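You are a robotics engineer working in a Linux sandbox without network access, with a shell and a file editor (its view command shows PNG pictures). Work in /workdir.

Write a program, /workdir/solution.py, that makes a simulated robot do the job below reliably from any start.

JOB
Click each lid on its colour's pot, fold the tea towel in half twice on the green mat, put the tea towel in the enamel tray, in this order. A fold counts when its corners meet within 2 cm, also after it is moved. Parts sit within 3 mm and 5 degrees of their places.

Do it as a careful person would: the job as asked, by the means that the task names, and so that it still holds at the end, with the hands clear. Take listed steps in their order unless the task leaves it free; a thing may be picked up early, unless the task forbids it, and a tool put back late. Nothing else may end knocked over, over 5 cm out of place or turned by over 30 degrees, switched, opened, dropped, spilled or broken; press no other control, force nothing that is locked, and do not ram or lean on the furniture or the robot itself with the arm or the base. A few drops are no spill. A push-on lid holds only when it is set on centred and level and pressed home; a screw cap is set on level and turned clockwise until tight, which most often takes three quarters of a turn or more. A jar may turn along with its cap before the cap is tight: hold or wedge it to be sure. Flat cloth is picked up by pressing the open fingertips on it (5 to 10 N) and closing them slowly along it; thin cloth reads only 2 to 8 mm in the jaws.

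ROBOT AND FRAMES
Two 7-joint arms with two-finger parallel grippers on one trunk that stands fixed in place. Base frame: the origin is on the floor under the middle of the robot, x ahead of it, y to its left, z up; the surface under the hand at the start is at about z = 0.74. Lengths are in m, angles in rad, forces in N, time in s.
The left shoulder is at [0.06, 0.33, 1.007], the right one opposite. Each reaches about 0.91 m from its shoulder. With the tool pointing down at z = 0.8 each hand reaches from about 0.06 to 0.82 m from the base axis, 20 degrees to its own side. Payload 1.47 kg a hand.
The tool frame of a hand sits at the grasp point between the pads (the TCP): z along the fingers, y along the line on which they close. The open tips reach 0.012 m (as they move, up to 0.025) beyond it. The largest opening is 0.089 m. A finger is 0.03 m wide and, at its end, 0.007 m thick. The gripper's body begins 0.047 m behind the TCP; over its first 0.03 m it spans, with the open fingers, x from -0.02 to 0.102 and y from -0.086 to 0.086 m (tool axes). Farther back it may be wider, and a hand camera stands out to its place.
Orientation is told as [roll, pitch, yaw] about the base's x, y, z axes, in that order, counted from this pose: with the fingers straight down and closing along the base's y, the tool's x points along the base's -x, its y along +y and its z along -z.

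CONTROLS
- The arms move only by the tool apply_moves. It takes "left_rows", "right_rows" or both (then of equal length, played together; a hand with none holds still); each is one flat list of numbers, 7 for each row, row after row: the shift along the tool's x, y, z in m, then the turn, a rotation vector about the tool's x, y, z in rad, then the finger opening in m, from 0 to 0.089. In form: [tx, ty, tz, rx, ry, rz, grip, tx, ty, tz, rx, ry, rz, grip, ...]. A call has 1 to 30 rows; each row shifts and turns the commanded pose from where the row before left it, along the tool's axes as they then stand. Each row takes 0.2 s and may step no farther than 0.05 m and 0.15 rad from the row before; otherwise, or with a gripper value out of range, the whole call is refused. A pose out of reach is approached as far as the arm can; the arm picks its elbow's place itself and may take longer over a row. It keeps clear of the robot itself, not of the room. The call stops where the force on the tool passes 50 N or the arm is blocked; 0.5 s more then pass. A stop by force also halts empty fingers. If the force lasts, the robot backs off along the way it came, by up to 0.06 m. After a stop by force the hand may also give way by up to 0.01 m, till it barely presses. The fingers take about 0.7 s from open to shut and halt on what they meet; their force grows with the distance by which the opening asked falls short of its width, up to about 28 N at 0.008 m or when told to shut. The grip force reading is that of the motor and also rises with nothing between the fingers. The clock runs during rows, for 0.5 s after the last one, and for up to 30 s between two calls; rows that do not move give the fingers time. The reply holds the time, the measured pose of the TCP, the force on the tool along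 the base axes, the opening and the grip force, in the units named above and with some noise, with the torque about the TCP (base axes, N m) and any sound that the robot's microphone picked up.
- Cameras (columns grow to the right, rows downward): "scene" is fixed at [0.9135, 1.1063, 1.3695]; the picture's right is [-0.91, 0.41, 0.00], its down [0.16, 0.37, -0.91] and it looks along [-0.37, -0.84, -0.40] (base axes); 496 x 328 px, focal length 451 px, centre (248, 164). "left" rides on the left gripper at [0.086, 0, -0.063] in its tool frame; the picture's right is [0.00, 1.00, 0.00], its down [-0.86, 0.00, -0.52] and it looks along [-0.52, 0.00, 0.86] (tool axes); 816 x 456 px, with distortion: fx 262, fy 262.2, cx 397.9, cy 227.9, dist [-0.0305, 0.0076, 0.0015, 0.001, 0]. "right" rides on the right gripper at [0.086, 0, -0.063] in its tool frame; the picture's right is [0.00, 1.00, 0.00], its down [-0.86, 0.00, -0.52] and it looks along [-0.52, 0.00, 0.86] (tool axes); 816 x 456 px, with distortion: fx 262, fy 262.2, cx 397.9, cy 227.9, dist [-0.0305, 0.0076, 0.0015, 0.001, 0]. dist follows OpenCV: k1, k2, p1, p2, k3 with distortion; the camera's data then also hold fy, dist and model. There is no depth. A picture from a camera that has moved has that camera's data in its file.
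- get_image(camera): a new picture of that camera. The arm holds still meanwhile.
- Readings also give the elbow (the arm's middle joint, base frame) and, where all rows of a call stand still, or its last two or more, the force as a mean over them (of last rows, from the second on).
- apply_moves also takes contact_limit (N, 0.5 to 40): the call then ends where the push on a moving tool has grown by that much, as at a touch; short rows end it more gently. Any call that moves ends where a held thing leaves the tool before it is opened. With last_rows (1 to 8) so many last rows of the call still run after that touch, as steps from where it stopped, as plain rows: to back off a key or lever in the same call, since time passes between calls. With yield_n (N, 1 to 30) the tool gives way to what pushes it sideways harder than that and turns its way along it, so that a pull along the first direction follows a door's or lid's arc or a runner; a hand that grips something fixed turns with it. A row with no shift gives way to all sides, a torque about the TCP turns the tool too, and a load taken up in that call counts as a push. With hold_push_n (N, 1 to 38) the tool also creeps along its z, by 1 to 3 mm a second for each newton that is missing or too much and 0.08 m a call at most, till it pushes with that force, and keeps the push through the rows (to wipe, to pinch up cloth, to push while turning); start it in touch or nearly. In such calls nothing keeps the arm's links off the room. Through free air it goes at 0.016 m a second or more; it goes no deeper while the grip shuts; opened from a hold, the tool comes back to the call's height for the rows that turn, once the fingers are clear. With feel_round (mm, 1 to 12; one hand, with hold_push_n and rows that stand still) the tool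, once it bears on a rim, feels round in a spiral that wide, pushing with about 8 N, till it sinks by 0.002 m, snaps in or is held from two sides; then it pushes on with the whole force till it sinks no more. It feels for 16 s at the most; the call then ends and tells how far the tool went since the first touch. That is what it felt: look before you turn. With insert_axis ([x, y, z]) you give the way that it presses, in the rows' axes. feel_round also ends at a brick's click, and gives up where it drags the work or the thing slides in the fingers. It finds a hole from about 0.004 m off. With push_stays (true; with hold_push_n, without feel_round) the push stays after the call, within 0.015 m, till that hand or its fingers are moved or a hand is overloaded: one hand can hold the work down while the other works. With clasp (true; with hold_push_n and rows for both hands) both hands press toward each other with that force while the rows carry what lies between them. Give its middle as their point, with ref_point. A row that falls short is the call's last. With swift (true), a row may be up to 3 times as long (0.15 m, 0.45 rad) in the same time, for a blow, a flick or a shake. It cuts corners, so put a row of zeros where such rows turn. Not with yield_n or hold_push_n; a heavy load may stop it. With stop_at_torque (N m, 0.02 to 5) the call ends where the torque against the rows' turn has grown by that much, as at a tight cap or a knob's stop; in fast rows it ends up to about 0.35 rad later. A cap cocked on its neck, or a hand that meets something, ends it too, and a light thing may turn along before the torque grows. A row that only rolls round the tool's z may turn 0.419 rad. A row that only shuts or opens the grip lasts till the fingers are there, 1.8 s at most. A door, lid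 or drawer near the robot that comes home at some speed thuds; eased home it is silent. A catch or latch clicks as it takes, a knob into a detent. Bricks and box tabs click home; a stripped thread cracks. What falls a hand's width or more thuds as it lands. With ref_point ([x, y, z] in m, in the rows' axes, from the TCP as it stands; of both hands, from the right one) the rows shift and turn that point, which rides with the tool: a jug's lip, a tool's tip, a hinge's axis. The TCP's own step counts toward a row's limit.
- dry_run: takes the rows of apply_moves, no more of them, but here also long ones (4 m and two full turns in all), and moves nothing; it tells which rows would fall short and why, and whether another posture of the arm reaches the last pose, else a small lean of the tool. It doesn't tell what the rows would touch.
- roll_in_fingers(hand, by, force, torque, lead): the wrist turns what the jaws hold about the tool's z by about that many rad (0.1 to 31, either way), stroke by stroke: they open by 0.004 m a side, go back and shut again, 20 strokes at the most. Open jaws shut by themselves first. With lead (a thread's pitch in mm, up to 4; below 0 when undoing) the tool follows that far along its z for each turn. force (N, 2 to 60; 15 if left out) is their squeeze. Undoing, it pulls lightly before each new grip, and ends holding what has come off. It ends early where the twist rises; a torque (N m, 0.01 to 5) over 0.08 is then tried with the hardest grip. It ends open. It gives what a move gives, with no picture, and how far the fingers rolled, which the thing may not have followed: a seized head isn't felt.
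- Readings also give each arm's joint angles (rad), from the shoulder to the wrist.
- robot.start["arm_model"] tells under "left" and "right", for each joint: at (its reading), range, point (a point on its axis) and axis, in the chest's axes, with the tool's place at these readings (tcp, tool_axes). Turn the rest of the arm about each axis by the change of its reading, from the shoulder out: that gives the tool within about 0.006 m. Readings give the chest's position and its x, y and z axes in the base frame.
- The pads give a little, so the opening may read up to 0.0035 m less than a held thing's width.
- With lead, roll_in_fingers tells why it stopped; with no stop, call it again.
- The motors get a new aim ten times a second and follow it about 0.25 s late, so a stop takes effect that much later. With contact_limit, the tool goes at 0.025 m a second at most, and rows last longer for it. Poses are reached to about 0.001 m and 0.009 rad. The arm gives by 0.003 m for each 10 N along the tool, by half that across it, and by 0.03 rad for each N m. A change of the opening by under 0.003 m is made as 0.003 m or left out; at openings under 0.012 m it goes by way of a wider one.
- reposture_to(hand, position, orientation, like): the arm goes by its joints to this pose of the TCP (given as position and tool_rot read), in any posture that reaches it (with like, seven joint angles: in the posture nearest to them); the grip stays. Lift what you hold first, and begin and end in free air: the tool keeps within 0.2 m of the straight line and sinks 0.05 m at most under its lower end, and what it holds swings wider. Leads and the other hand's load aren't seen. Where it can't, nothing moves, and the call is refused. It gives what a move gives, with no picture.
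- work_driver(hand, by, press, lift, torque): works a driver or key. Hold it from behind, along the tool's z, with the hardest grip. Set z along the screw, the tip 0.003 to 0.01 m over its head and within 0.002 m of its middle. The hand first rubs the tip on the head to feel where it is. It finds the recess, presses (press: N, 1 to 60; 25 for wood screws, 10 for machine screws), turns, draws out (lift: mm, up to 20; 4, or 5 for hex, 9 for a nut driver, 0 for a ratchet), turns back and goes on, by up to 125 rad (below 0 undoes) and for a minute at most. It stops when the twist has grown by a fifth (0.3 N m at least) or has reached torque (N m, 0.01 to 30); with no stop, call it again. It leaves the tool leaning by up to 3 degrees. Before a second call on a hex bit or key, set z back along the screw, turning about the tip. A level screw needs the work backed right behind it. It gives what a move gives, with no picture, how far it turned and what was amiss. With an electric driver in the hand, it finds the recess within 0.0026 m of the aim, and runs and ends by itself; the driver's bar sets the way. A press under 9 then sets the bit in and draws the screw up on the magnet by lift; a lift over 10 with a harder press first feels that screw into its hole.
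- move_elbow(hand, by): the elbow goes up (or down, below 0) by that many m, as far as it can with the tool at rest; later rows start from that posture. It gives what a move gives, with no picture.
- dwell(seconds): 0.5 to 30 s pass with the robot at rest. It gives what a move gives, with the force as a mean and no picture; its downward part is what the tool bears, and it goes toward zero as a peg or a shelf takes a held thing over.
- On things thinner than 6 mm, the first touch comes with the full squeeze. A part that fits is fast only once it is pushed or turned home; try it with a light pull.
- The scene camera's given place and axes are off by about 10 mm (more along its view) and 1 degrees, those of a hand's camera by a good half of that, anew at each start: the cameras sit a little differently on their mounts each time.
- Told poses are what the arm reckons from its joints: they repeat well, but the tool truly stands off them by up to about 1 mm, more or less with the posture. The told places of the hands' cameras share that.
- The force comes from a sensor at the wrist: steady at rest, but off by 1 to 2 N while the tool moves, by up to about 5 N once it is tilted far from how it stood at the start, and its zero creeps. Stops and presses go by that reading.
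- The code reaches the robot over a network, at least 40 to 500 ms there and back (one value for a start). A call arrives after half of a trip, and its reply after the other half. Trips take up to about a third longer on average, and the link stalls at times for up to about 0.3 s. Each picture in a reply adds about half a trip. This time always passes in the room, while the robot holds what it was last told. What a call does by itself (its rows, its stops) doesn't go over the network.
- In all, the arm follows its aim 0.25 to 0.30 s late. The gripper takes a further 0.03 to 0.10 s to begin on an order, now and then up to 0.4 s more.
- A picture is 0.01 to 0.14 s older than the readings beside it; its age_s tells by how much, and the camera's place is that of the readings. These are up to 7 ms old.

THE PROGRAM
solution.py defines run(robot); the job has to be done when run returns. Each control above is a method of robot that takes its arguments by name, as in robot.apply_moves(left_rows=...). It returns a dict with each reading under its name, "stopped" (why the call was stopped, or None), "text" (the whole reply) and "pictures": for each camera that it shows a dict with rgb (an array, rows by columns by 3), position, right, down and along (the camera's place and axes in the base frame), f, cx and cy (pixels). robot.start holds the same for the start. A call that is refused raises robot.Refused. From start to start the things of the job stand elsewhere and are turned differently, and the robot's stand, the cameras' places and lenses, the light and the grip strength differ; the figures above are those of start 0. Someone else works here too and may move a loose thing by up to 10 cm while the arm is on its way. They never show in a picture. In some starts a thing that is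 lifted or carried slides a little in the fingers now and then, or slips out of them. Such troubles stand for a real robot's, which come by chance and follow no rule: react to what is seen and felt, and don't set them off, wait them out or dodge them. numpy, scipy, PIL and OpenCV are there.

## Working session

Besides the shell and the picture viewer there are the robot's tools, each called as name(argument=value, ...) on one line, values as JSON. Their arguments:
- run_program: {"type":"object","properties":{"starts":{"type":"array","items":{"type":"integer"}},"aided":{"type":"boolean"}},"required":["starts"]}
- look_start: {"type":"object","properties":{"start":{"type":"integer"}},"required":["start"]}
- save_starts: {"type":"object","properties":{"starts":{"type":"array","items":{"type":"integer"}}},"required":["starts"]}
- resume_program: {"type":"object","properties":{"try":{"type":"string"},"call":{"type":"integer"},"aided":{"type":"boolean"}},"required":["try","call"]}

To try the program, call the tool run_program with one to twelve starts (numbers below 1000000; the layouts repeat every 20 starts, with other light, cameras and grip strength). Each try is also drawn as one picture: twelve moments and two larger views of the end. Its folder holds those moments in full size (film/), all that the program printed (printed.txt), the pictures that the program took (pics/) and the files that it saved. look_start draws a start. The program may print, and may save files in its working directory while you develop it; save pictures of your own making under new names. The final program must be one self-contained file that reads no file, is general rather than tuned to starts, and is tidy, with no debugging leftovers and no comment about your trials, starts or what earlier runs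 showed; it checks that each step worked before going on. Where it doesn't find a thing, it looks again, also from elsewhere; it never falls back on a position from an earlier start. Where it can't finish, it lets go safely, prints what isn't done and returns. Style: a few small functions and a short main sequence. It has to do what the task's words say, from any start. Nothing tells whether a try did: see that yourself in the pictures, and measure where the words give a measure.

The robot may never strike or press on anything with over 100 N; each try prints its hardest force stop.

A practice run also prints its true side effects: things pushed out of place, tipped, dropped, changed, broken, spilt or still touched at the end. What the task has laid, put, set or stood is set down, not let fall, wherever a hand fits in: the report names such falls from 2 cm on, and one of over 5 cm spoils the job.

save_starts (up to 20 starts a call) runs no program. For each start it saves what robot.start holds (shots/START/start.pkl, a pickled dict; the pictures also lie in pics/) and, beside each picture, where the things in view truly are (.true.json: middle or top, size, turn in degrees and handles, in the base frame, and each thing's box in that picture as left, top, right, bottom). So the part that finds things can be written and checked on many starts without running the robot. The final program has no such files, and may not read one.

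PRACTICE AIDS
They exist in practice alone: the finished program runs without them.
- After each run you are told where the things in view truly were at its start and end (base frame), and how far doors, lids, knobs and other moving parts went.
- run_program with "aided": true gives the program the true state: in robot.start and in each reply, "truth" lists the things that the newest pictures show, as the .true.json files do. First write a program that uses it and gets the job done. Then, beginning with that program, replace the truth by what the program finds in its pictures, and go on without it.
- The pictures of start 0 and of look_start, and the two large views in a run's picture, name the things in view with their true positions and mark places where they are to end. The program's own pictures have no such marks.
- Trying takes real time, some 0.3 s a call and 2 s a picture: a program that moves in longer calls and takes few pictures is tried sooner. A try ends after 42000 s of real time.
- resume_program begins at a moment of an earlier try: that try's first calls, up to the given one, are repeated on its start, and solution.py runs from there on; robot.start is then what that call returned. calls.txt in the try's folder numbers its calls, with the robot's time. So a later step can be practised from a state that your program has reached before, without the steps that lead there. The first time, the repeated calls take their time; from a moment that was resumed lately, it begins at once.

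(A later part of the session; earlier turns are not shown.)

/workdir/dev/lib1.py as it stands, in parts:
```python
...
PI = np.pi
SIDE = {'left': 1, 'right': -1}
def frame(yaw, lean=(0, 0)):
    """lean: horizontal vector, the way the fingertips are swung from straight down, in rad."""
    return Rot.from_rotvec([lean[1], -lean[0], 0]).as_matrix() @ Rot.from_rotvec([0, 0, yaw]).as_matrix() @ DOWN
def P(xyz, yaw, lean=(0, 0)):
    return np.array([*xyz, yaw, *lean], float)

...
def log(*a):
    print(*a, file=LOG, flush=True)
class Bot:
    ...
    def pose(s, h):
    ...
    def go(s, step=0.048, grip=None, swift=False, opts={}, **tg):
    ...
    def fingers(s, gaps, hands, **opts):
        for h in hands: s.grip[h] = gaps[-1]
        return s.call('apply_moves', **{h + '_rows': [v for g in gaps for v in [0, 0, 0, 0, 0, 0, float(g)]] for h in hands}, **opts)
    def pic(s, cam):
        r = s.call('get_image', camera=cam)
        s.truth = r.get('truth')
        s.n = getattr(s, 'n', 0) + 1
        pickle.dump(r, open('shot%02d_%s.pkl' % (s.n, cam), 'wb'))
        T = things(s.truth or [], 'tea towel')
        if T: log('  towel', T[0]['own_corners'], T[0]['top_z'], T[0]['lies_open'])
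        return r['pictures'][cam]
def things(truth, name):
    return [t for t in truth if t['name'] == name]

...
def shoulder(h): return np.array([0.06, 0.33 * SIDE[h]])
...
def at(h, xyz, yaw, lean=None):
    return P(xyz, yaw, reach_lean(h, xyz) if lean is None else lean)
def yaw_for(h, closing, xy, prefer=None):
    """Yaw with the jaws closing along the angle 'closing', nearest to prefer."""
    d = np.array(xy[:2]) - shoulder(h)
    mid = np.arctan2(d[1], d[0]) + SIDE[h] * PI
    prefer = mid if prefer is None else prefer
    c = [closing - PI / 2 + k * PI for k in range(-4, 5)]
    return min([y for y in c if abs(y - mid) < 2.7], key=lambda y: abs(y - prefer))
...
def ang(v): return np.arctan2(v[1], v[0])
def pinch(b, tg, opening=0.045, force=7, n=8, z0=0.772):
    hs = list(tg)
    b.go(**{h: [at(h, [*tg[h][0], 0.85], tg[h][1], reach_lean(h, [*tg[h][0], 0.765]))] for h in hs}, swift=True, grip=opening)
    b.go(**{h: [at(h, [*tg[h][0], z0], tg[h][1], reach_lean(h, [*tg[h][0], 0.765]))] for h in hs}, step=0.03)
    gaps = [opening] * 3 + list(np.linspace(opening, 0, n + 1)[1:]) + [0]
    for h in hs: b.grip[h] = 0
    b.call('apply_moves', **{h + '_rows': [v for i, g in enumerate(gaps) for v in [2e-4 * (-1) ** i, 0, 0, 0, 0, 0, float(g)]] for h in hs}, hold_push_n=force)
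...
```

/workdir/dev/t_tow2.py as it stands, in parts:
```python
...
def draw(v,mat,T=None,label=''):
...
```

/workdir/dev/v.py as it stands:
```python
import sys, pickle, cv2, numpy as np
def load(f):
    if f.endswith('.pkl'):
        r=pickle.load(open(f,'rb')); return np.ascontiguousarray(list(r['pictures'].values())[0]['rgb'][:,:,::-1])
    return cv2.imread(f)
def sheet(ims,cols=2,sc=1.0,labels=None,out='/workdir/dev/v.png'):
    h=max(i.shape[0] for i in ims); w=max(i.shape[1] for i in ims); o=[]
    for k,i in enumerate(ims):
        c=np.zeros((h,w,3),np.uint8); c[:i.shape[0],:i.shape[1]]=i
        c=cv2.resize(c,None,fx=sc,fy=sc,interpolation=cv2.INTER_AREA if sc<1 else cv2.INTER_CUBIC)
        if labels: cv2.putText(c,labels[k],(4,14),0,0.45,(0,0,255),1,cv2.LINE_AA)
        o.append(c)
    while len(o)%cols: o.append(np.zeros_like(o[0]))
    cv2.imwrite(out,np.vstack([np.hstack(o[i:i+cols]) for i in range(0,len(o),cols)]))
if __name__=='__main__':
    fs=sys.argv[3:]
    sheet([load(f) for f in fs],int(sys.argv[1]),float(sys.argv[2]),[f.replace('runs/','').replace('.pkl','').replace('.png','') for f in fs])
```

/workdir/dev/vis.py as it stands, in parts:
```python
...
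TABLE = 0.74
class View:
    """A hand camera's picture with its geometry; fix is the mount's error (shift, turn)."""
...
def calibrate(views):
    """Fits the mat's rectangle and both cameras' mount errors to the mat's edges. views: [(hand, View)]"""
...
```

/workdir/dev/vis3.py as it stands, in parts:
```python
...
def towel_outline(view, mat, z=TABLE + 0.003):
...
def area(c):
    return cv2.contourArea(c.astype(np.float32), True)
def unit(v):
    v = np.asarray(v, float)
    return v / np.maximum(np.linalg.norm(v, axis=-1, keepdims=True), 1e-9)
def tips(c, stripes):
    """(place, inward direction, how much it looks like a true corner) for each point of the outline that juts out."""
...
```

View /workdir/dev/v.png

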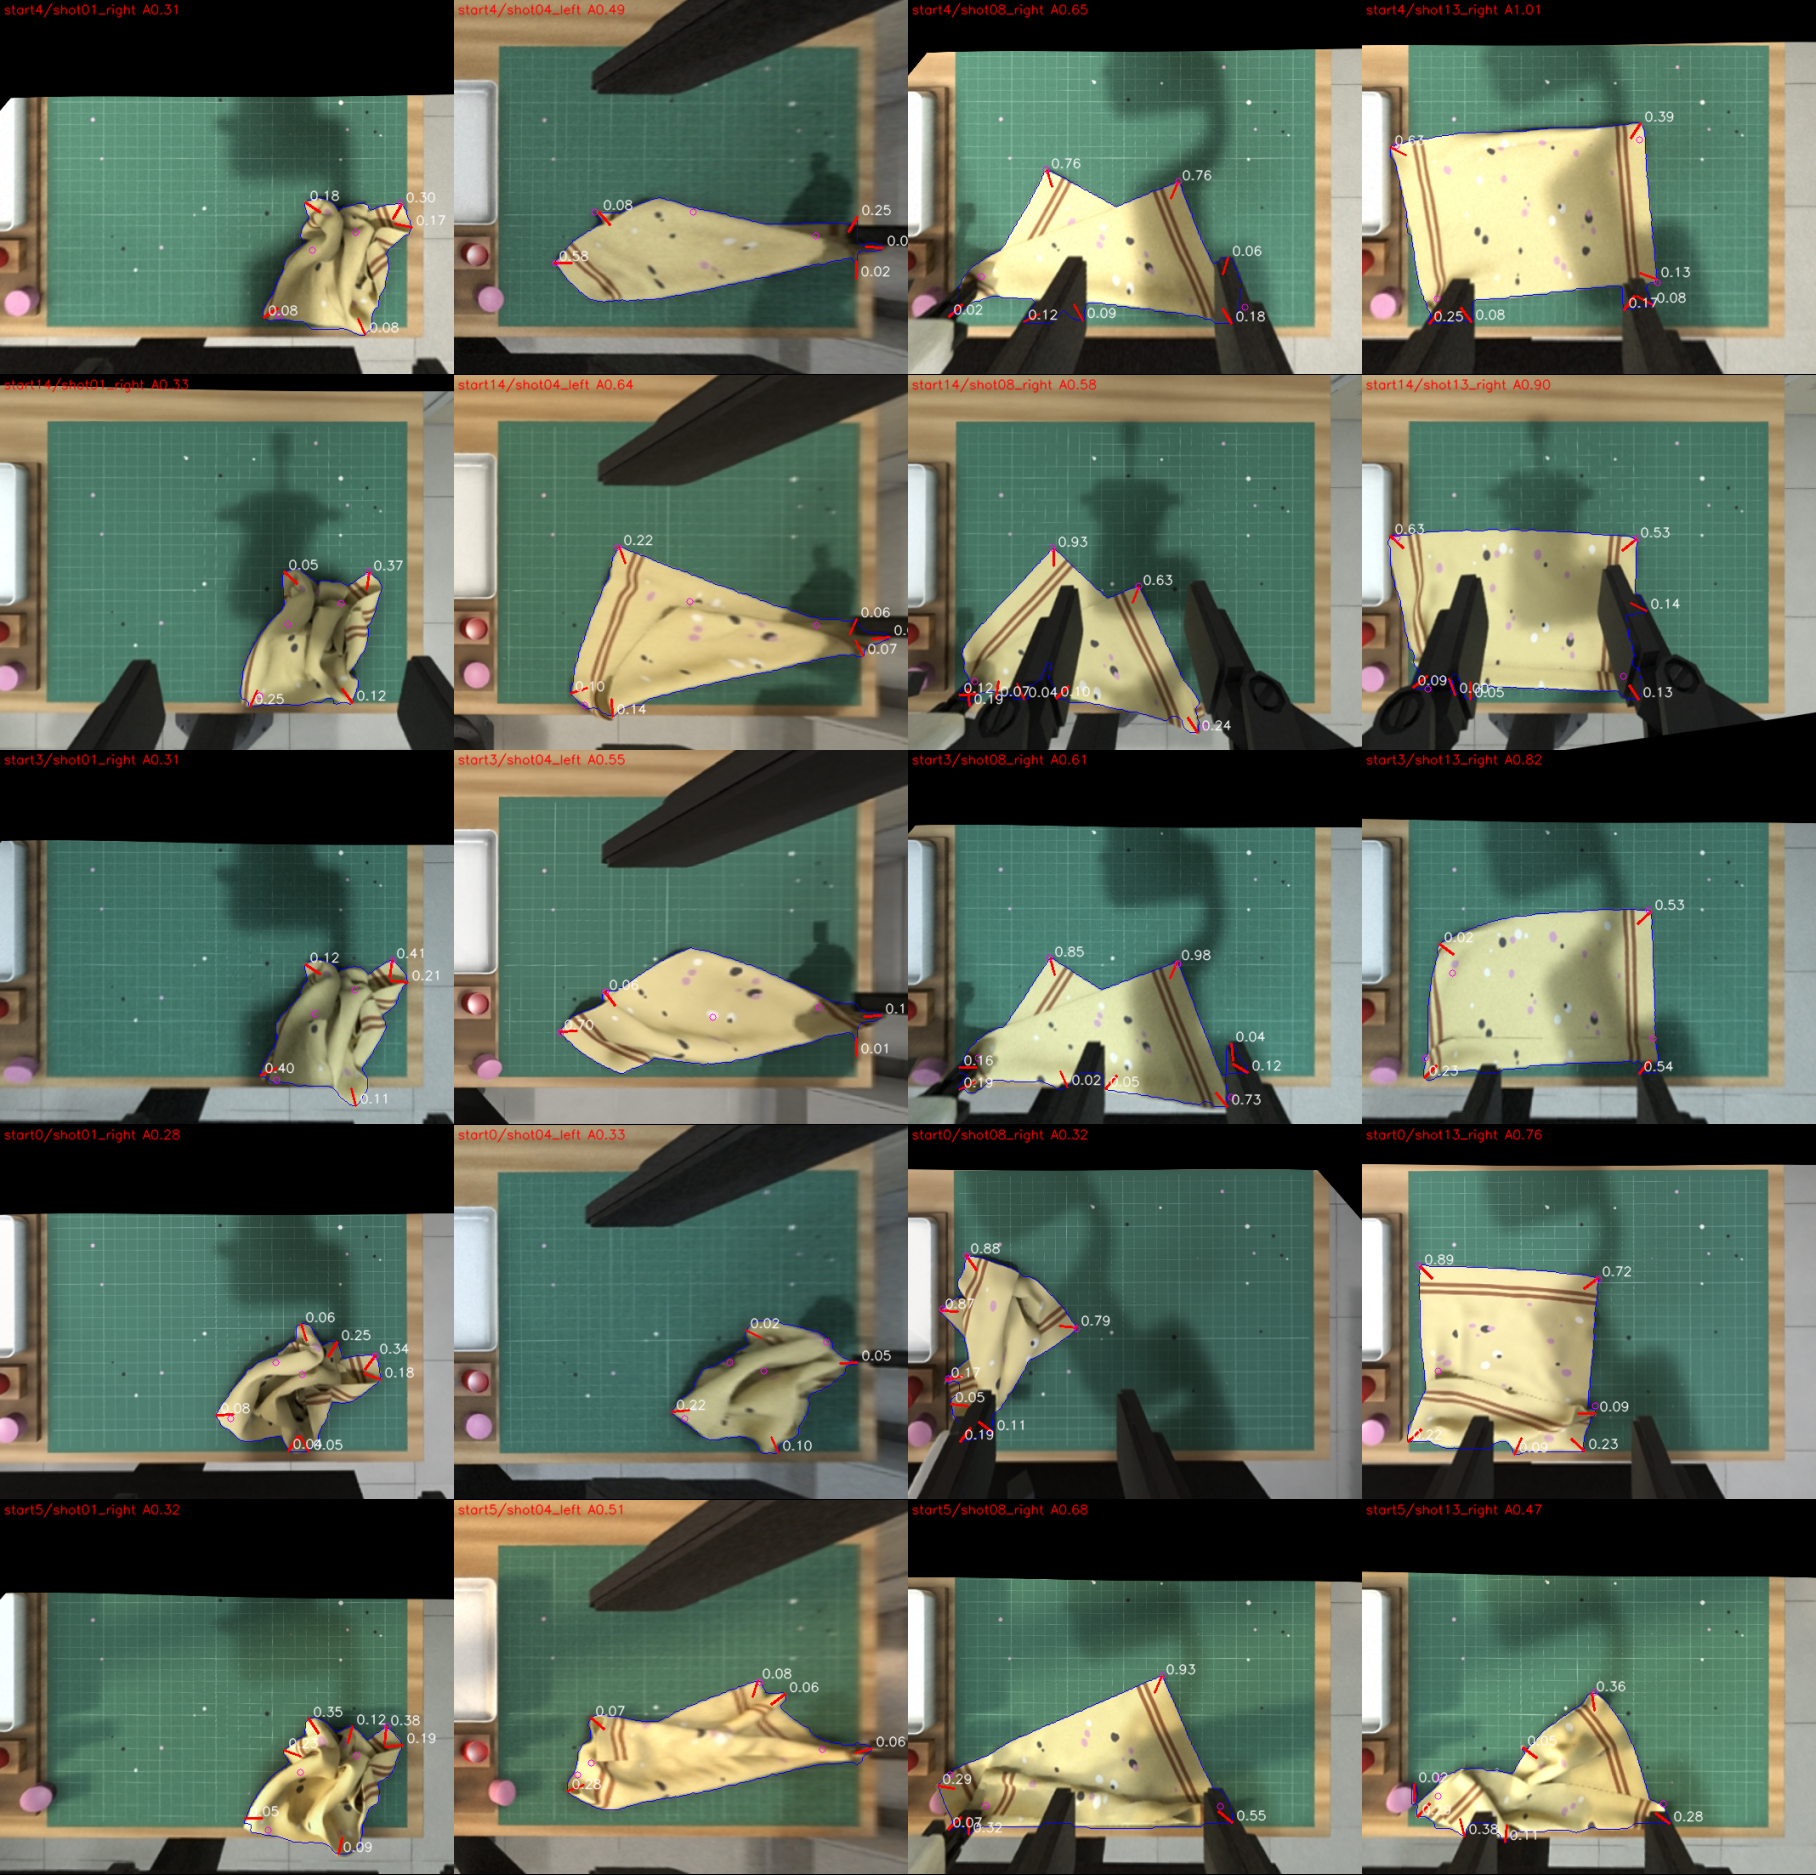

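```bash
cd /workdir && cat > dev/e5.py <<'E'
VARS = {0.3995: 0, 0.3966: 1, 0.4352: 2, 0.4528: 3, 0.3976: 4, 0.2901: 5}
def snap(b, h):
    v = View(b.pic(h), b.fix[h]) if hasattr(b, 'fix') else View(b.pic(h))
    T = things(b.truth or [], 'tea towel')
    if T:
        C = np.array(T[0]['own_corners']); log('  dist', [(i, j, int(1e3 * np.linalg.norm(C[i] - C[j]))) for i in range(4) for j in range(i)])
    return v
def over(h, xy, height, yaw, tip=0.35):
    """Pose that puts the hand's camera that high above xy."""
    side = -np.array([np.cos(yaw), np.sin(yaw)])
    return P(np.r_[xy, TABLE + height] - frame(yaw, side * tip) @ [0.086, 0, -0.063], yaw, side * tip)
def survey(b, robot):
    V = [(h, View(robot.start['pictures'][h])) for h in SIDE]
    b.go(left=[P([0.4, 0.33, 1.1], PI, (0.2, 0))], right=[P([0.45, -0.22, 1.15], -PI, (0.35, 0))], swift=True)
    V += [(h, snap(b, h)) for h in SIDE]
    mat = calibrate(V)[0][12:14]; log('coarse', mat)
    rack = mat + [-0.13, 0.49]
    b.go(left=[at('left', [rack[0] - 0.05, rack[1] - 0.1, 0.95], PI / 2)], right=[over('right', mat + [-0.1, -0.05], 0.47, -PI / 2)], swift=True)
    V += [(h, snap(b, h)) for h in SIDE]
    b.go(left=[at('left', [rack[0] - 0.05, rack[1], 0.95], PI)], right=[over('right', mat + [-0.1, -0.1], 0.4, -1.5 * PI)], swift=True)
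    V += [(h, snap(b, h)) for h in SIDE]
    b.go(left=[at('left', [rack[0] - 0.05, rack[1] + 0.08, 0.95], 1.5 * PI)], right=[at('right', [0.35, -0.6, 1.1], -PI)], swift=True)
    V += [('left', snap(b, 'left'))]
    b.go(left=[over('left', mat + [-0.05, 0.25], 0.42, 1.5 * PI, 0.1)], swift=True)
    V += [('left', snap(b, 'left'))]
    b.go(left=[over('left', mat + [-0.03, 0.2], 0.45, PI)], swift=True)
    V += [('left', snap(b, 'left'))]
    x, r = calibrate(V)
    b.fix = {'left': x[:6], 'right': x[6:12]}; b.mat = x[12:14]; log('mat', x.round(4))
def look(b):
    up = {h: [b.pose(h) + [0, 0, max(0, 0.9 - b.pose(h)[2]), 0, 0, 0]] for h in SIDE}
    b.go(left=up['left'] + [at('left', [b.mat[0] - 0.1, b.mat[1] + 0.5, 1.02], PI)], right=up['right'] + [over('right', b.mat + [-0.05, 0], 0.47, -PI)], swift=True, grip=0.089)
    return towel_outline(snap(b, 'right'), b.mat)
def reach(h, xy): return np.linalg.norm(xy - shoulder(h))
def holding(b, hs):
    return all(b.last[h + '_finger_gap'] > 0.0006 for h in hs)
def let_go(b, hs, back=(0, 0)):
    b.fingers([0.015, 0.03], hs)
    b.go(**{h: [b.pose(h) + [*back, 0.04, 0, 0, 0]] for h in hs}, step=0.02)
def drag_out(b, tip):
    p, d, _ = tip; p = p + b.depth * d
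    xw, yl = max(b.mat[0] - 0.08, 0.42), b.mat[1] + 0.32
    y0 = yaw_for('right', ang(d), p)
    pinch(b, {'right': (p, y0)}, b.opening, z0=0.778)
    if holding(b, ['right']):
        yr = min([y0 + PI / 2 - ang(d) + k * 2 * PI for k in (-1, 0, 1)], key=lambda y: abs(y + PI))
        if not -5.4 < yr < -0.5: yr = -PI
        b.go(right=[at('right', [*(p + b.mat) / 2, 1.05], y0), at('right', [xw, yl - 0.11, 1.31], yr)])
        b.go(right=[at('right', [xw, yl - 0.10, 1.26], yr), at('right', [xw, yl - 0.2, 1.18], yr), at('right', [xw, yl - 0.54, 0.80], yr), at('right', [xw, yl - 0.57, 0.778], yr)])
    let_go(b, ['right'])
def lay(b, grips, depth, xb, yleft, opening, travel, slack=0.006):
    """grips: {hand: (xy, closing angle)}"""
    span = grips['left'][0] - grips['right'][0]; turn = PI / 2 - ang(span); span = np.linalg.norm(span)
    yaw = {h: yaw_for(h, grips[h][1], grips[h][0], SIDE[h] * PI - turn / 2 - 0.3) for h in SIDE}
    pinch(b, {h: (grips[h][0], yaw[h]) for h in SIDE}, opening)
    if not holding(b, SIDE): let_go(b, list(SIDE)); return False
    y = {'left': yleft, 'right': yleft - span}
    top = 0.765 + depth
    b.go(**{h: [at(h, [*grips[h][0], 0.84], yaw[h]), at(h, [xb + travel - 0.06, y[h], top + 0.04], yaw[h] + turn)] for h in SIDE})
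    b.go(right=[b.pose('right') - [0, 0.08, 0, 0, 0, 0]], step=0.005, opts=dict(contact_limit=2.5))
    y['right'] = b.pose('right')[1] + slack; log('span', span, y['left'] - y['right'])
    b.pic('scene'); snap(b, 'right')
    way = [(travel, top + 0.02), (0.75 * travel, top - 0.13 * depth), (0.03, 0.8), (0, 0.772)]
    b.go(**{h: [at(h, [xb + dx, y[h], z], yaw[h] + turn) for dx, z in way] for h in SIDE})
    let_go(b, list(SIDE))
    return True
def best_pair(T):
    best = (-9, None, None)
    for l in T:
        for r in T:
            d = np.linalg.norm(l[0] - r[0])
            if l[0][1] <= r[0][1] or d < 0.36 or reach('left', l[0]) > 0.84 or reach('right', r[0]) > 0.84: continue
            fit = max(-abs(d - 0.43) / 0.06, -0.35 - abs(min(d - 0.5, 0)) / 0.1)
            s = np.sqrt(l[2]) + np.sqrt(r[2]) + fit
            if s > best[0]: best = (s, l, r)
    return best
def midline(c, u):
    """Ends of the line along u that halves the outline, and the width across it."""
    v = np.array([-u[1], u[0]]); a, t = c @ u, c @ v
    S = np.arange(a.min() + 0.02, a.max() - 0.02, 0.006)
    lo, hi = [np.array([f(t[np.abs(a - s) < 0.003]) for s in S]) for f in (np.min, np.max)]
    w = np.percentile(hi - lo, 75); ok = np.abs(hi - lo - w) < 0.008
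    k, m = np.polyfit(S[ok], (lo + hi)[ok] / 2, 1)
    on = np.abs(t - k * a - m) < 0.012
    return [e * u + (k * e + m) * v for e in (a[on].min(), a[on].max())], w, ok.mean()
def long_axis(c):
    _, (w, h), a = cv2.minAreaRect(c.astype(np.float32)); a = np.radians(a) + (PI / 2 if h > w else 0)
    u = np.array([np.cos(a), np.sin(a)])
    return (u if u[1] > 0 else -u), max(w, h), min(w, h)
def run(robot):
    b = Bot(robot)
    var = VARS.get(round(robot.start['left_position'][0], 4), 0); log('variant', var)
    b.depth, b.opening = [(0.022, 0.045), (0.013, 0.036)][var % 2]
    survey(b, robot)
    for lid in things(b.truth, 'pot lid'):
        c = lid['centre']
        b.go(left=[P([c[0], c[1] + 0.07, 0.86], PI / 2)], swift=True, grip=0.06); b.pic('left')
    xn, yl = b.mat[0] - 0.25, b.mat[1] + 0.32
    xb = max(xn + 0.06, 0.32)
    for n in range(7):
        c, stripes = look(b); T = tips(c, stripes)
        u, L, W = long_axis(c); ends, w, even = midline(c, u)
        s, l, r = best_pair(T)
        log('ROUND', n, 'area %.4f L %.3f W %.3f w %.3f even %.2f' % (area(c), L, W, w, even), 'pair %.2f' % s, [(p.round(3).tolist(), round(q, 2)) for p, _, q in T])
        if area(c) > 0.118 and w > 0.285 and even > 0.7 and u[1] > 0.5: break
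        if n == 6: return
        if s > 0.2:
            span = np.linalg.norm(l[0] - r[0])
            lay(b, {'left': (l[0] + b.depth * l[1], ang(l[1])), 'right': (r[0] + b.depth * r[1], ang(r[1]))}, 0.3 if span < 0.46 else 0.26, xb, yl - (0.11 if span < 0.46 else 0.08), b.opening, 0.28)
        else:
            m = c.mean(0)
            drag_out(b, max([t for t in T if reach('right', t[0]) < 0.8], key=lambda t: t[2] + np.linalg.norm(t[0] - m)))
    log('FOLD 1')
    u = unit(ends[1] - ends[0]); a = ang(u) - PI / 2
    if not lay(b, {'left': (ends[1] - 0.022 * u, a), 'right': (ends[0] + 0.022 * u, a)}, 0.15, xb + 0.03, yl - 0.11, [0.045, 0.03, 0.036][var % 3], 0.2, 0.004): return
    c, stripes = look(b)
    u, L, W = long_axis(c); ends, w, even = midline(c, np.array([u[1], -u[0]]))
    log('FOLD 2', 'area %.4f L %.3f W %.3f w %.3f even %.2f' % (area(c), L, W, w, even), ends)
    p = (ends[0] + ends[1]) / 2; y0 = yaw_for('right', ang(u), p)
    pinch(b, {'right': (p, y0)}, [0.045, 0.06][var // 3], [7, 10, 5][var % 3], z0=0.776)
    snap(b, 'right')
    y0 += PI / 2 - ang(u); ye = yl - 0.13
    b.go(right=[at('right', [*p, 0.85], y0), at('right', [p[0], ye - 0.27, 1.02], y0)])
    b.pic('scene'); snap(b, 'left')
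    b.go(right=[at('right', [p[0], ye - dy, z], y0) for dy, z in [(0.27, 0.99), (0.2, 0.95), (0.03, 0.8), (0, 0.774)]])
    let_go(b, ['right'])
    c, stripes = look(b)
    u, L, W = long_axis(c); ends, w, even = midline(c, u)
    log('CARRY', 'area %.4f L %.3f W %.3f w %.3f even %.2f' % (area(c), L, W, w, even), ends)
    b.go(right=[over('right', b.mat + [-0.05, -0.15], 0.3, -1.5 * PI, 0.1)], swift=True); snap(b, 'right')
    if var % 2: p, a, o = ends[1] - 0.022 * u, ang(u) + PI / 2, 0.05
    else: p, a, o = ends[1] - 0.02 * u, ang(u), 0.06
    y0 = yaw_for('left', a, p, 1.25 * PI)
    pinch(b, {'left': (p, y0)}, o, 7, z0=0.785)
    snap(b, 'right')
    y0 += PI / 2 - ang(u); t = b.mat + [0.05, 0.49]
    b.go(left=[at('left', [*p, 0.85], y0), at('left', [p[0], p[1] - 0.08, 1.04], y0)])
    snap(b, 'right')
    b.go(left=[at('left', [t[0], t[1] - 0.1, 1.04], y0)] + [at('left', [t[0], t[1] + dy, z], y0) for dy, z in [(-0.1, 0.99), (-0.05, 0.95), (0.08, 0.82), (0.1, 0.787)]])
    let_go(b, ['left'])
    b.go(left=[at('left', [t[0], t[1] + 0.1, 0.9], y0), over('left', t - [0.03, 0], 0.3, PI)], swift=True, grip=0.089); snap(b, 'left')
E
cat > dev/build.sh <<'E'
#!/bin/bash
cd /workdir; cat "$@" | grep -v '^from vis' > solution.py; python3 -c "import ast;ast.parse(open('/workdir/solution.py').read())"
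E
chmod +x dev/build.sh; dev/build.sh dev/lib1.py dev/vis.py dev/vis2.py dev/vis3.py dev/e5.py
python3 - <<'E'
import sys,pickle,os,numpy as np
os.chdir('/tmp'); exec(open('/workdir/solution.py').read())
for f in ['004_start4/shot13_right','004_start3/shot04_left','004_start0/shot01_right']:
    r=pickle.load(open('/workdir/runs/'+f+'.pkl','rb')); v=View(list(r['pictures'].values())[0]); mat=np.array(things(r['truth'],'green mat')[0]['top'][:2])
    c,st=towel_outline(v,mat); u,L,W=long_axis(c); print(u,L,W,midline(c,u),best_pair(tips(c,st)))
print(over('right',np.array([0.5,-0.2]),0.47,-PI),over('right',np.array([0.5,-0.2]),0.47,-PI/2))
E
```

```text
[-0.08279284  0.99656678] 0.4569067060947418 0.3396672010421753 ([array([ 0.45446113, -0.32050741]), array([0.42217261, 0.1157914 ])], np.float64(0.3280192855690698), np.float64(0.3)) (np.float64(1.0323992794849253), (array([0.57337747, 0.14554084]), array([-0.42997224, -0.90284211]), np.float64(0.4999606849654696)), (array([ 0.6141388, -0.3037918]), array([-0.75850771,  0.65166407]), np.float64(0.4600662441646129)))
[-0.09889334  0.99509804] 0.5855879783630371 0.21348732709884644 ([array([ 0.42813559, -0.5971735 ]), array([ 0.41342222, -0.0338576 ])], np.float64(0.18022382568070172), np.float64(0.10989010989010989)) (np.float64(0.9211448652819082), (array([ 0.37907592, -0.01666667]), array([ 0.03962514, -0.99921462]), np.float64(0.7642437879844396)), (array([ 0.38    , -0.551565]), array([0.88343786, 0.46854834]), np.float64(0.1575569858399871)))
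[-0.70125541  0.71291012] 0.2780170440673828 0.17651842534542084 ([array([ 0.43066607, -0.42289987]), array([ 0.26631721, -0.24554491])], np.float64(0.16518184952675558), np.float64(0.375)) (-9, None, None)
[ 4.40816509e-01 -2.00000000e-01  1.12133031e+00 -3.14159265e+00
  3.50000000e-01  4.28626380e-17] [ 5.00000000e-01 -2.59183491e-01  1.12133031e+00 -1.57079633e+00
 -2.14313190e-17  3.50000000e-01]
```

run_program(starts=[0,1,3,9,14,17], aided=true)

```text
start 0: the program ran to its end; ended at 184 s after 96 calls; force stops 0; side effects: none; picture: runs/006_start0/film.png
truly, at the start (base frame, m): pot lid middle [0.307, 0.209, 0.757], turned -90.0 degrees; pot lid middle [0.296, 0.409, 0.757], turned -54.0 degrees; pot lid middle [0.307, 0.147, 0.757], turned -90.0 degrees; pot lid middle [0.307, 0.27, 0.757], turned -90.0 degrees; pot lid middle [0.307, 0.332, 0.757], turned -90.0 degrees; tea towel middle [0.379, -0.346, 0.761], its own corners [[0.412, -0.306, 0.741], [0.424, -0.482, 0.745], [0.39, -0.353, 0.796], [0.312, -0.227, 0.741]], 25% lying open; green mat top [0.5, -0.22, 0.74], turned 90.0 degrees; enamel tray top [0.55, 0.27, 0.753], turned -90.0 degrees; finger paint set middle [0.385, 0.27, 0.769], turned -90.0 degrees; finger paint board middle [0.475, 0.27, 0.744], turned -90.0 degrees; enamel tray middle [0.55, 0.27, 0.761], turned -90.0 degrees
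truly, at the end (base frame, m): pot lid middle [0.307, 0.209, 0.757], turned -90.0 degrees; pot lid middle [0.296, 0.409, 0.757], turned -54.0 degrees; pot lid middle [0.307, 0.147, 0.757], turned -90.0 degrees; pot lid middle [0.307, 0.27, 0.757], turned -90.0 degrees; pot lid middle [0.307, 0.332, 0.757], turned -90.0 degrees; tea towel middle [0.394, -0.205, 0.743], its own corners [[0.317, -0.003, 0.746], [0.319, -0.416, 0.76], [0.529, -0.421, 0.742], [0.515, 0.004, 0.749]], 74% lying open; green mat top [0.5, -0.22, 0.74], turned 90.0 degrees; enamel tray top [0.55, 0.27, 0.753], turned -90.0 degrees; finger paint set middle [0.385, 0.27, 0.769], turned -90.0 degrees; finger paint board middle [0.475, 0.27, 0.744], turned -90.0 degrees; enamel tray middle [0.55, 0.27, 0.761], turned -90.0 degrees

start 1: the program ran to its end; ended at 170 s after 96 calls; force stops 0; side effects: none; picture: runs/006_start1/film.png
truly, at the start (base frame, m): pot lid middle [0.407, 0.208, 0.757], turned -90.0 degrees; pot lid middle [0.39, 0.431, 0.754], turned 35.0 degrees; pot lid middle [0.364, 0.133, 0.754], turned 26.0 degrees; pot lid middle [0.407, 0.27, 0.757], turned -90.0 degrees; pot lid middle [0.407, 0.332, 0.757], turned -90.0 degrees; tea towel middle [0.472, -0.37, 0.763], its own corners [[0.468, -0.334, 0.741], [0.554, -0.488, 0.745], [0.518, -0.411, 0.796], [0.357, -0.278, 0.743]], 25% lying open; green mat top [0.6, -0.22, 0.74], turned 90.0 degrees; enamel tray top [0.65, 0.27, 0.753], turned -90.0 degrees; finger paint set middle [0.485, 0.27, 0.769], turned -90.0 degrees; finger paint board middle [0.575, 0.27, 0.744], turned -90.0 degrees; enamel tray middle [0.65, 0.27, 0.761], turned -90.0 degrees
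truly, at the end (base frame, m): pot lid middle [0.407, 0.208, 0.757], turned -90.0 degrees; pot lid middle [0.39, 0.431, 0.754], turned 35.0 degrees; pot lid middle [0.364, 0.133, 0.754], turned 26.0 degrees; pot lid middle [0.407, 0.27, 0.757], turned -90.0 degrees; pot lid middle [0.407, 0.332, 0.757], turned -90.0 degrees; tea towel middle [0.459, -0.305, 0.745], its own corners [[0.365, -0.045, 0.759], [0.603, -0.348, 0.741], [0.407, -0.561, 0.741], [0.549, -0.223, 0.741]], 51% lying open; green mat top [0.6, -0.22, 0.74], turned 90.0 degrees; enamel tray top [0.65, 0.27, 0.753], turned -90.0 degrees; finger paint set middle [0.485, 0.27, 0.769], turned -90.0 degrees; finger paint board middle [0.575, 0.27, 0.744], turned -90.0 degrees; enamel tray middle [0.65, 0.27, 0.761], turned -90.0 degrees

start 3: the program ran to its end; ended at 191 s after 90 calls; force stops 0; side effects: none; picture: runs/006_start3/film.png
truly, at the start (base frame, m): pot lid middle [0.357, 0.209, 0.757], turned -90.0 degrees; pot lid middle [0.337, 0.433, 0.754], turned 119.0 degrees; pot lid middle [0.324, 0.128, 0.755], turned -28.0 degrees; pot lid middle [0.357, 0.27, 0.757], turned -90.0 degrees; pot lid middle [0.357, 0.332, 0.757], turned -90.0 degrees; tea towel middle [0.414, -0.411, 0.76], its own corners [[0.416, -0.376, 0.741], [0.51, -0.512, 0.744], [0.457, -0.446, 0.791], [0.299, -0.308, 0.741]], 28% lying open; green mat top [0.55, -0.22, 0.74], turned 90.0 degrees; enamel tray top [0.6, 0.27, 0.753], turned -90.0 degrees; finger paint set middle [0.435, 0.27, 0.769], turned -90.0 degrees; finger paint board middle [0.525, 0.27, 0.744], turned -90.0 degrees; enamel tray middle [0.6, 0.27, 0.761], turned -90.0 degrees
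truly, at the end (base frame, m): pot lid middle [0.357, 0.209, 0.757], turned -90.0 degrees; pot lid middle [0.337, 0.433, 0.754], turned 119.0 degrees; pot lid middle [0.324, 0.128, 0.755], turned -28.0 degrees; pot lid middle [0.357, 0.27, 0.757], turned -90.0 degrees; pot lid middle [0.357, 0.332, 0.757], turned -90.0 degrees; tea towel middle [0.446, -0.25, 0.753], its own corners [[0.383, -0.028, 0.749], [0.412, -0.256, 0.762], [0.457, -0.477, 0.765], [0.456, -0.14, 0.751]], 38% lying open; green mat top [0.55, -0.22, 0.74], turned 90.0 degrees; enamel tray top [0.6, 0.27, 0.753], turned -90.0 degrees; finger paint set middle [0.435, 0.27, 0.769], turned -90.0 degrees; finger paint board middle [0.525, 0.27, 0.744], turned -90.0 degrees; enamel tray middle [0.6, 0.27, 0.761], turned -90.0 degrees

start 9: the program ran to its end; ended at 189 s after 91 calls; force stops 0; side effects: none; picture: runs/006_start9/film.png
truly, at the start (base frame, m): pot lid middle [0.407, 0.109, 0.757], turned -90.0 degrees; pot lid middle [0.407, 0.293, 0.757], turned -90.0 degrees; pot lid middle [0.382, 0.009, 0.754], turned -22.0 degrees; pot lid middle [0.407, 0.17, 0.757], turned -90.0 degrees; pot lid middle [0.407, 0.232, 0.757], turned -90.0 degrees; tea towel middle [0.476, -0.511, 0.762], its own corners [[0.499, -0.46, 0.741], [0.525, -0.644, 0.743], [0.503, -0.571, 0.791], [0.409, -0.383, 0.741]], 27% lying open; green mat top [0.6, -0.32, 0.74], turned 90.0 degrees; enamel tray top [0.65, 0.17, 0.753], turned -90.0 degrees; finger paint set middle [0.485, 0.17, 0.769], turned -90.0 degrees; finger paint board middle [0.575, 0.17, 0.744], turned -90.0 degrees; enamel tray middle [0.65, 0.17, 0.761], turned -90.0 degrees
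truly, at the end (base frame, m): pot lid middle [0.407, 0.109, 0.757], turned -90.0 degrees; pot lid middle [0.407, 0.293, 0.757], turned -90.0 degrees; pot lid middle [0.382, 0.009, 0.754], turned -22.0 degrees; pot lid middle [0.407, 0.17, 0.757], turned -90.0 degrees; pot lid middle [0.407, 0.232, 0.757], turned -90.0 degrees; tea towel middle [0.575, -0.179, 0.748], its own corners [[0.414, -0.096, 0.755], [0.506, -0.168, 0.75], [0.585, -0.38, 0.746], [0.642, -0.035, 0.741]], 43% lying open; green mat top [0.6, -0.32, 0.74], turned 90.0 degrees; enamel tray top [0.65, 0.17, 0.753], turned -90.0 degrees; finger paint set middle [0.485, 0.17, 0.769], turned -90.0 degrees; finger paint board middle [0.575, 0.17, 0.744], turned -90.0 degrees; enamel tray middle [0.65, 0.17, 0.761], turned -90.0 degrees
solution.py:408: RankWarning: Polyfit may be poorly conditioned
  k, m = np.polyfit(S[ok], (lo + hi)[ok] / 2, 1)

start 14: the program ran to its end; ended at 178 s after 81 calls; force stops 0; side effects: none; picture: runs/006_start14/film.png
truly, at the start (base frame, m): pot lid middle [0.557, 0.259, 0.757], turned -90.0 degrees; pot lid middle [0.554, 0.477, 0.757], turned 95.0 degrees; pot lid middle [0.557, 0.197, 0.757], turned -90.0 degrees; pot lid middle [0.557, 0.32, 0.757], turned -90.0 degrees; pot lid middle [0.557, 0.382, 0.757], turned -90.0 degrees; tea towel middle [0.632, -0.327, 0.759], its own corners [[0.641, -0.278, 0.741], [0.734, -0.42, 0.744], [0.678, -0.372, 0.801], [0.515, -0.228, 0.741]], 30% lying open; green mat top [0.75, -0.17, 0.74], turned 90.0 degrees; enamel tray top [0.8, 0.32, 0.753], turned -90.0 degrees; finger paint set middle [0.635, 0.32, 0.769], turned -90.0 degrees
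truly, at the end (base frame, m): pot lid middle [0.557, 0.259, 0.757], turned -90.0 degrees; pot lid middle [0.554, 0.477, 0.757], turned 95.0 degrees; pot lid middle [0.557, 0.197, 0.757], turned -90.0 degrees; pot lid middle [0.557, 0.32, 0.757], turned -90.0 degrees; pot lid middle [0.557, 0.382, 0.757], turned -90.0 degrees; tea towel middle [0.66, -0.169, 0.743], its own corners [[0.509, 0.043, 0.741], [0.524, -0.358, 0.748], [0.816, -0.389, 0.742], [0.797, 0.021, 0.755]], 89% lying open; green mat top [0.75, -0.17, 0.74], turned 90.0 degrees; enamel tray top [0.8, 0.32, 0.753], turned -90.0 degrees; finger paint set middle [0.635, 0.32, 0.769], turned -90.0 degrees; finger paint board middle [0.725, 0.32, 0.744], turned -90.0 degrees; enamel tray middle [0.8, 0.32, 0.761], turned -90.0 degrees

start 17: the program ran to its end; ended at 206 s after 91 calls; force stops 0; side effects: none; picture: runs/006_start17/film.png
truly, at the start (base frame, m): pot lid middle [0.257, 0.208, 0.757], turned -90.0 degrees; pot lid middle [0.261, 0.44, 0.754], turned -105.0 degrees; pot lid middle [0.247, 0.117, 0.757], turned 129.0 degrees; pot lid middle [0.257, 0.27, 0.757], turned -90.0 degrees; pot lid middle [0.257, 0.332, 0.757], turned -90.0 degrees; tea towel middle [0.331, -0.399, 0.759], its own corners [[0.323, -0.362, 0.741], [0.451, -0.472, 0.743], [0.372, -0.424, 0.793], [0.21, -0.346, 0.741]], 25% lying open; green mat top [0.45, -0.22, 0.74], turned 90.0 degrees; enamel tray top [0.5, 0.27, 0.753], turned -90.0 degrees; drying rack middle [0.53, 0.615, 0.754], turned -90.0 degrees; enamel tray middle [0.5, 0.27, 0.761], turned -90.0 degrees
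truly, at the end (base frame, m): pot lid middle [0.257, 0.208, 0.757], turned -90.0 degrees; pot lid middle [0.261, 0.44, 0.754], turned -105.0 degrees; pot lid middle [0.247, 0.117, 0.757], turned 129.0 degrees; pot lid middle [0.257, 0.27, 0.757], turned -90.0 degrees; pot lid middle [0.257, 0.332, 0.757], turned -90.0 degrees; tea towel middle [0.347, -0.193, 0.749], its own corners [[0.325, 0.001, 0.749], [0.343, -0.417, 0.741], [0.466, -0.245, 0.756], [0.458, -0.043, 0.751]], 37% lying open; green mat top [0.45, -0.22, 0.74], turned 90.0 degrees; enamel tray top [0.5, 0.27, 0.753], turned -90.0 degrees; finger paint set middle [0.335, 0.27, 0.769], turned -90.0 degrees; finger paint board middle [0.425, 0.27, 0.744], turned -90.0 degrees; enamel tray middle [0.5, 0.27, 0.761], turned -90.0 degrees
```

```bash
cd /workdir; cat > dev/rounds.py <<'E'
import sys,glob,pickle,re; sys.path.insert(0,'dev')
from t_tow2 import *
ims=[]; N=int(sys.argv[1])
for d in sys.argv[3:]:
    L=open(d+'/log.txt').read(); x=np.array(re.search(r'\nmat \[([^\]]*)\]',L).group(1).split(),float)
    row=[]
    for f in sorted(glob.glob(d+'/shot*_right.pkl'))[3:]:
        r=pickle.load(open(f,'rb')); v=View(r['pictures']['right'],x[6:12])
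        if abs(v.p[2]-1.21)<0.015 and abs(v.p[0]-x[12]+0.05)<0.02 and abs(v.p[1]-x[13])<0.02:
            T=[t for t in r.get('truth',[]) if t['name']=='tea towel']
            row.append(draw(v,x[12:14],T[0] if T else None,f[9:-10])[110:])
            cv2.putText(row[-1],f[9:-10],(4,16),0,0.6,(0,0,255),1,cv2.LINE_AA)
    ims+=(row+[np.zeros_like(row[0])]*N)[:N]
sheet(ims,N,float(sys.argv[2]))
E
python3 dev/rounds.py 7 0.54 runs/006_start{0,1,3,9,14,17}; for s in 0 1 3 9 14 17; do echo == $s; grep -h "ROUND\|span\|^mat" runs/006_start$s/log.txt | cut -c1-75; done
```

```text
== 0
mat [ 3.700e-03 -1.400e-03 -1.400e-03 -6.500e-03  1.690e-02 -6.500e-03
ROUND 0 area 0.0352 L 0.276 W 0.177 w 0.166 even 0.40 pair -9.00 [([0.392, 
ROUND 1 area 0.0733 L 0.412 W 0.318 w 0.266 even 0.05 pair 0.92 [([0.424, -
span 0.46493508242637055 0.4943557061001345
ROUND 2 area 0.0815 L 0.519 W 0.264 w 0.221 even 0.06 pair 0.85 [([0.316, -
span 0.3859301106968528 0.3789557061001345
ROUND 3 area 0.1068 L 0.444 W 0.273 w 0.259 even 0.44 pair 1.49 [([0.301, -
span 0.3994426061214058 0.3949557061001345
ROUND 4 area 0.1101 L 0.437 W 0.271 w 0.265 even 0.57 pair 1.55 [([0.31, -0
span 0.3984587983019575 0.3987557061001345
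ROUND 5 area 0.1101 L 0.443 W 0.274 w 0.264 even 0.37 pair 1.42 [([0.295, -
span 0.3998226588610403 0.3917557061001345
ROUND 6 area 0.1024 L 0.447 W 0.242 w 0.238 even 0.97 pair 1.54 [([0.3, -0.
== 1
mat [-5.900e-03 -2.200e-03  2.000e-03 -2.300e-03  1.160e-02 -6.300e-03
ROUND 0 area 0.0359 L 0.228 W 0.219 w 0.182 even 0.16 pair -9.00 [([0.35, -
ROUND 1 area 0.0715 L 0.470 W 0.221 w 0.188 even 0.15 pair 0.38 [([0.512, -
span 0.46824717538579985 0.5207340612102678
ROUND 2 area 0.0818 L 0.522 W 0.236 w 0.221 even 0.26 pair 0.62 [([0.349, -
span 0.47211757978690455 0.5038340612102677
ROUND 3 area 0.0802 L 0.545 W 0.240 w 0.210 even 0.21 pair 0.48 [([0.392, -
span 0.4007288431151927 0.41393406121026777
ROUND 4 area 0.0920 L 0.451 W 0.248 w 0.234 even 0.35 pair 1.50 [([0.379, -
span 0.41050749485170673 0.4076340612102678
ROUND 5 area 0.1222 L 0.438 W 0.309 w 0.292 even 0.42 pair 1.30 [([0.401, -
span 0.4758573643738926 0.5494340612102677
ROUND 6 area 0.0705 L 0.511 W 0.227 w 0.176 even 0.18 pair 0.20 [([0.392, -
== 3
mat [ 5.800e-03 -3.900e-03  4.800e-03  2.500e-03 -2.100e-03  7.600e-03
ROUND 0 area 0.0393 L 0.276 W 0.192 w 0.175 even 0.60 pair -9.00 [([0.302, 
ROUND 1 area 0.0525 L 0.412 W 0.196 w 0.175 even 0.27 pair 1.04 [([0.446, -
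span 0.3682697681762141 0.4136046321506404
ROUND 2 area 0.0656 L 0.483 W 0.202 w 0.175 even 0.15 pair 0.70 [([0.358, -
span 0.44171259486859116 0.46470463215064045
ROUND 3 area 0.0747 L 0.486 W 0.242 w 0.196 even 0.17 pair 0.41 [([0.312, -
span 0.3541601299995774 0.3667046321506404
ROUND 4 area 0.0360 L 0.287 W 0.176 w 0.161 even 0.57 pair -9.00 [([0.334, 
ROUND 5 area 0.0338 L 0.261 W 0.192 w 0.164 even 0.38 pair -9.00 [([0.358, 
ROUND 6 area 0.0547 L 0.485 W 0.170 w 0.151 even 0.15 pair 0.35 [([0.473, -
== 9
mat [ 1.500e-03  1.700e-03 -8.900e-03 -1.090e-02 -5.100e-03  3.000e-04
ROUND 0 area 0.0392 L 0.283 W 0.190 w 0.174 even 0.49 pair -9.00 [([0.347, 
ROUND 1 area 0.0598 L 0.483 W 0.171 w 0.161 even 0.32 pair 1.15 [([0.512, -
ROUND 2 area 0.0605 L 0.477 W 0.172 w 0.162 even 0.30 pair 0.38 [([0.514, -
span 0.4568468648414301 0.49116466275325554
ROUND 3 area 0.0701 L 0.518 W 0.221 w 0.174 even 0.21 pair 1.19 [([0.378, -
span 0.40160462233865235 0.4257646627532555
ROUND 4 area 0.1176 L 0.438 W 0.287 w 0.285 even 0.46 pair 1.72 [([0.414, -
span 0.4143363934774751 0.4125646627532555
ROUND 5 area 0.1218 L 0.440 W 0.289 w 0.285 even 0.87 pair 1.60 [([0.383, -
span 0.41354991656694257 0.4938646627532555
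ROUND 6 area 0.0585 L 0.332 W 0.271 w 0.227 even 0.02 pair -9.00 [([0.587, 
== 14
mat [-5.000e-04 -5.800e-03 -2.700e-03 -1.120e-02  1.230e-02  1.500e-03
ROUND 0 area 0.0420 L 0.275 W 0.206 w 0.192 even 0.10 pair -9.00 [([0.501, 
ROUND 1 area 0.0680 L 0.491 W 0.200 w 0.183 even 0.30 pair 1.47 [([0.668, -
span 0.38974791221740623 0.39211043748966123
ROUND 2 area 0.0970 L 0.438 W 0.253 w 0.246 even 0.37 pair 1.06 [([0.525, -
ROUND 3 area 0.1081 L 0.452 W 0.267 w 0.259 even 0.58 pair 1.25 [([0.513, -
ROUND 4 area 0.1101 L 0.448 W 0.275 w 0.267 even 0.50 pair 1.47 [([0.521, -
span 0.3957123151162923 0.39811043748966124
ROUND 5 area 0.1286 L 0.440 W 0.309 w 0.305 even 0.57 pair 1.28 [([0.807, -
ROUND 6 area 0.1224 L 0.448 W 0.309 w 0.298 even 0.43 pair 1.10 [([0.816, -
== 17
mat [-1.300e-03  3.500e-03 -2.200e-03  4.400e-03 -7.500e-03  1.350e-02
ROUND 0 area 0.0348 L 0.275 W 0.177 w 0.168 even 0.47 pair -9.00 [([0.198, 
ROUND 1 area 0.0525 L 0.477 W 0.169 w 0.146 even 0.38 pair 1.03 [([0.446, -
span 0.4038374902711079 0.4586725139094872
ROUND 2 area 0.0652 L 0.494 W 0.197 w 0.174 even 0.21 pair 1.15 [([0.291, -
span 0.4761005155652804 0.4965725139094872
ROUND 3 area 0.0658 L 0.489 W 0.203 w 0.175 even 0.13 pair 0.55 [([0.297, -
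span 0.4439830264711832 0.4727725139094872
ROUND 4 area 0.0703 L 0.496 W 0.216 w 0.187 even 0.17 pair 1.24 [([0.296, -
span 0.398252520162449 0.3970725139094872
ROUND 5 area 0.0515 L 0.421 W 0.182 w 0.157 even 0.25 pair 1.16 [([0.307, -
ROUND 6 area 0.0509 L 0.422 W 0.183 w 0.156 even 0.28 pair 0.98 [([0.3, -0.
```

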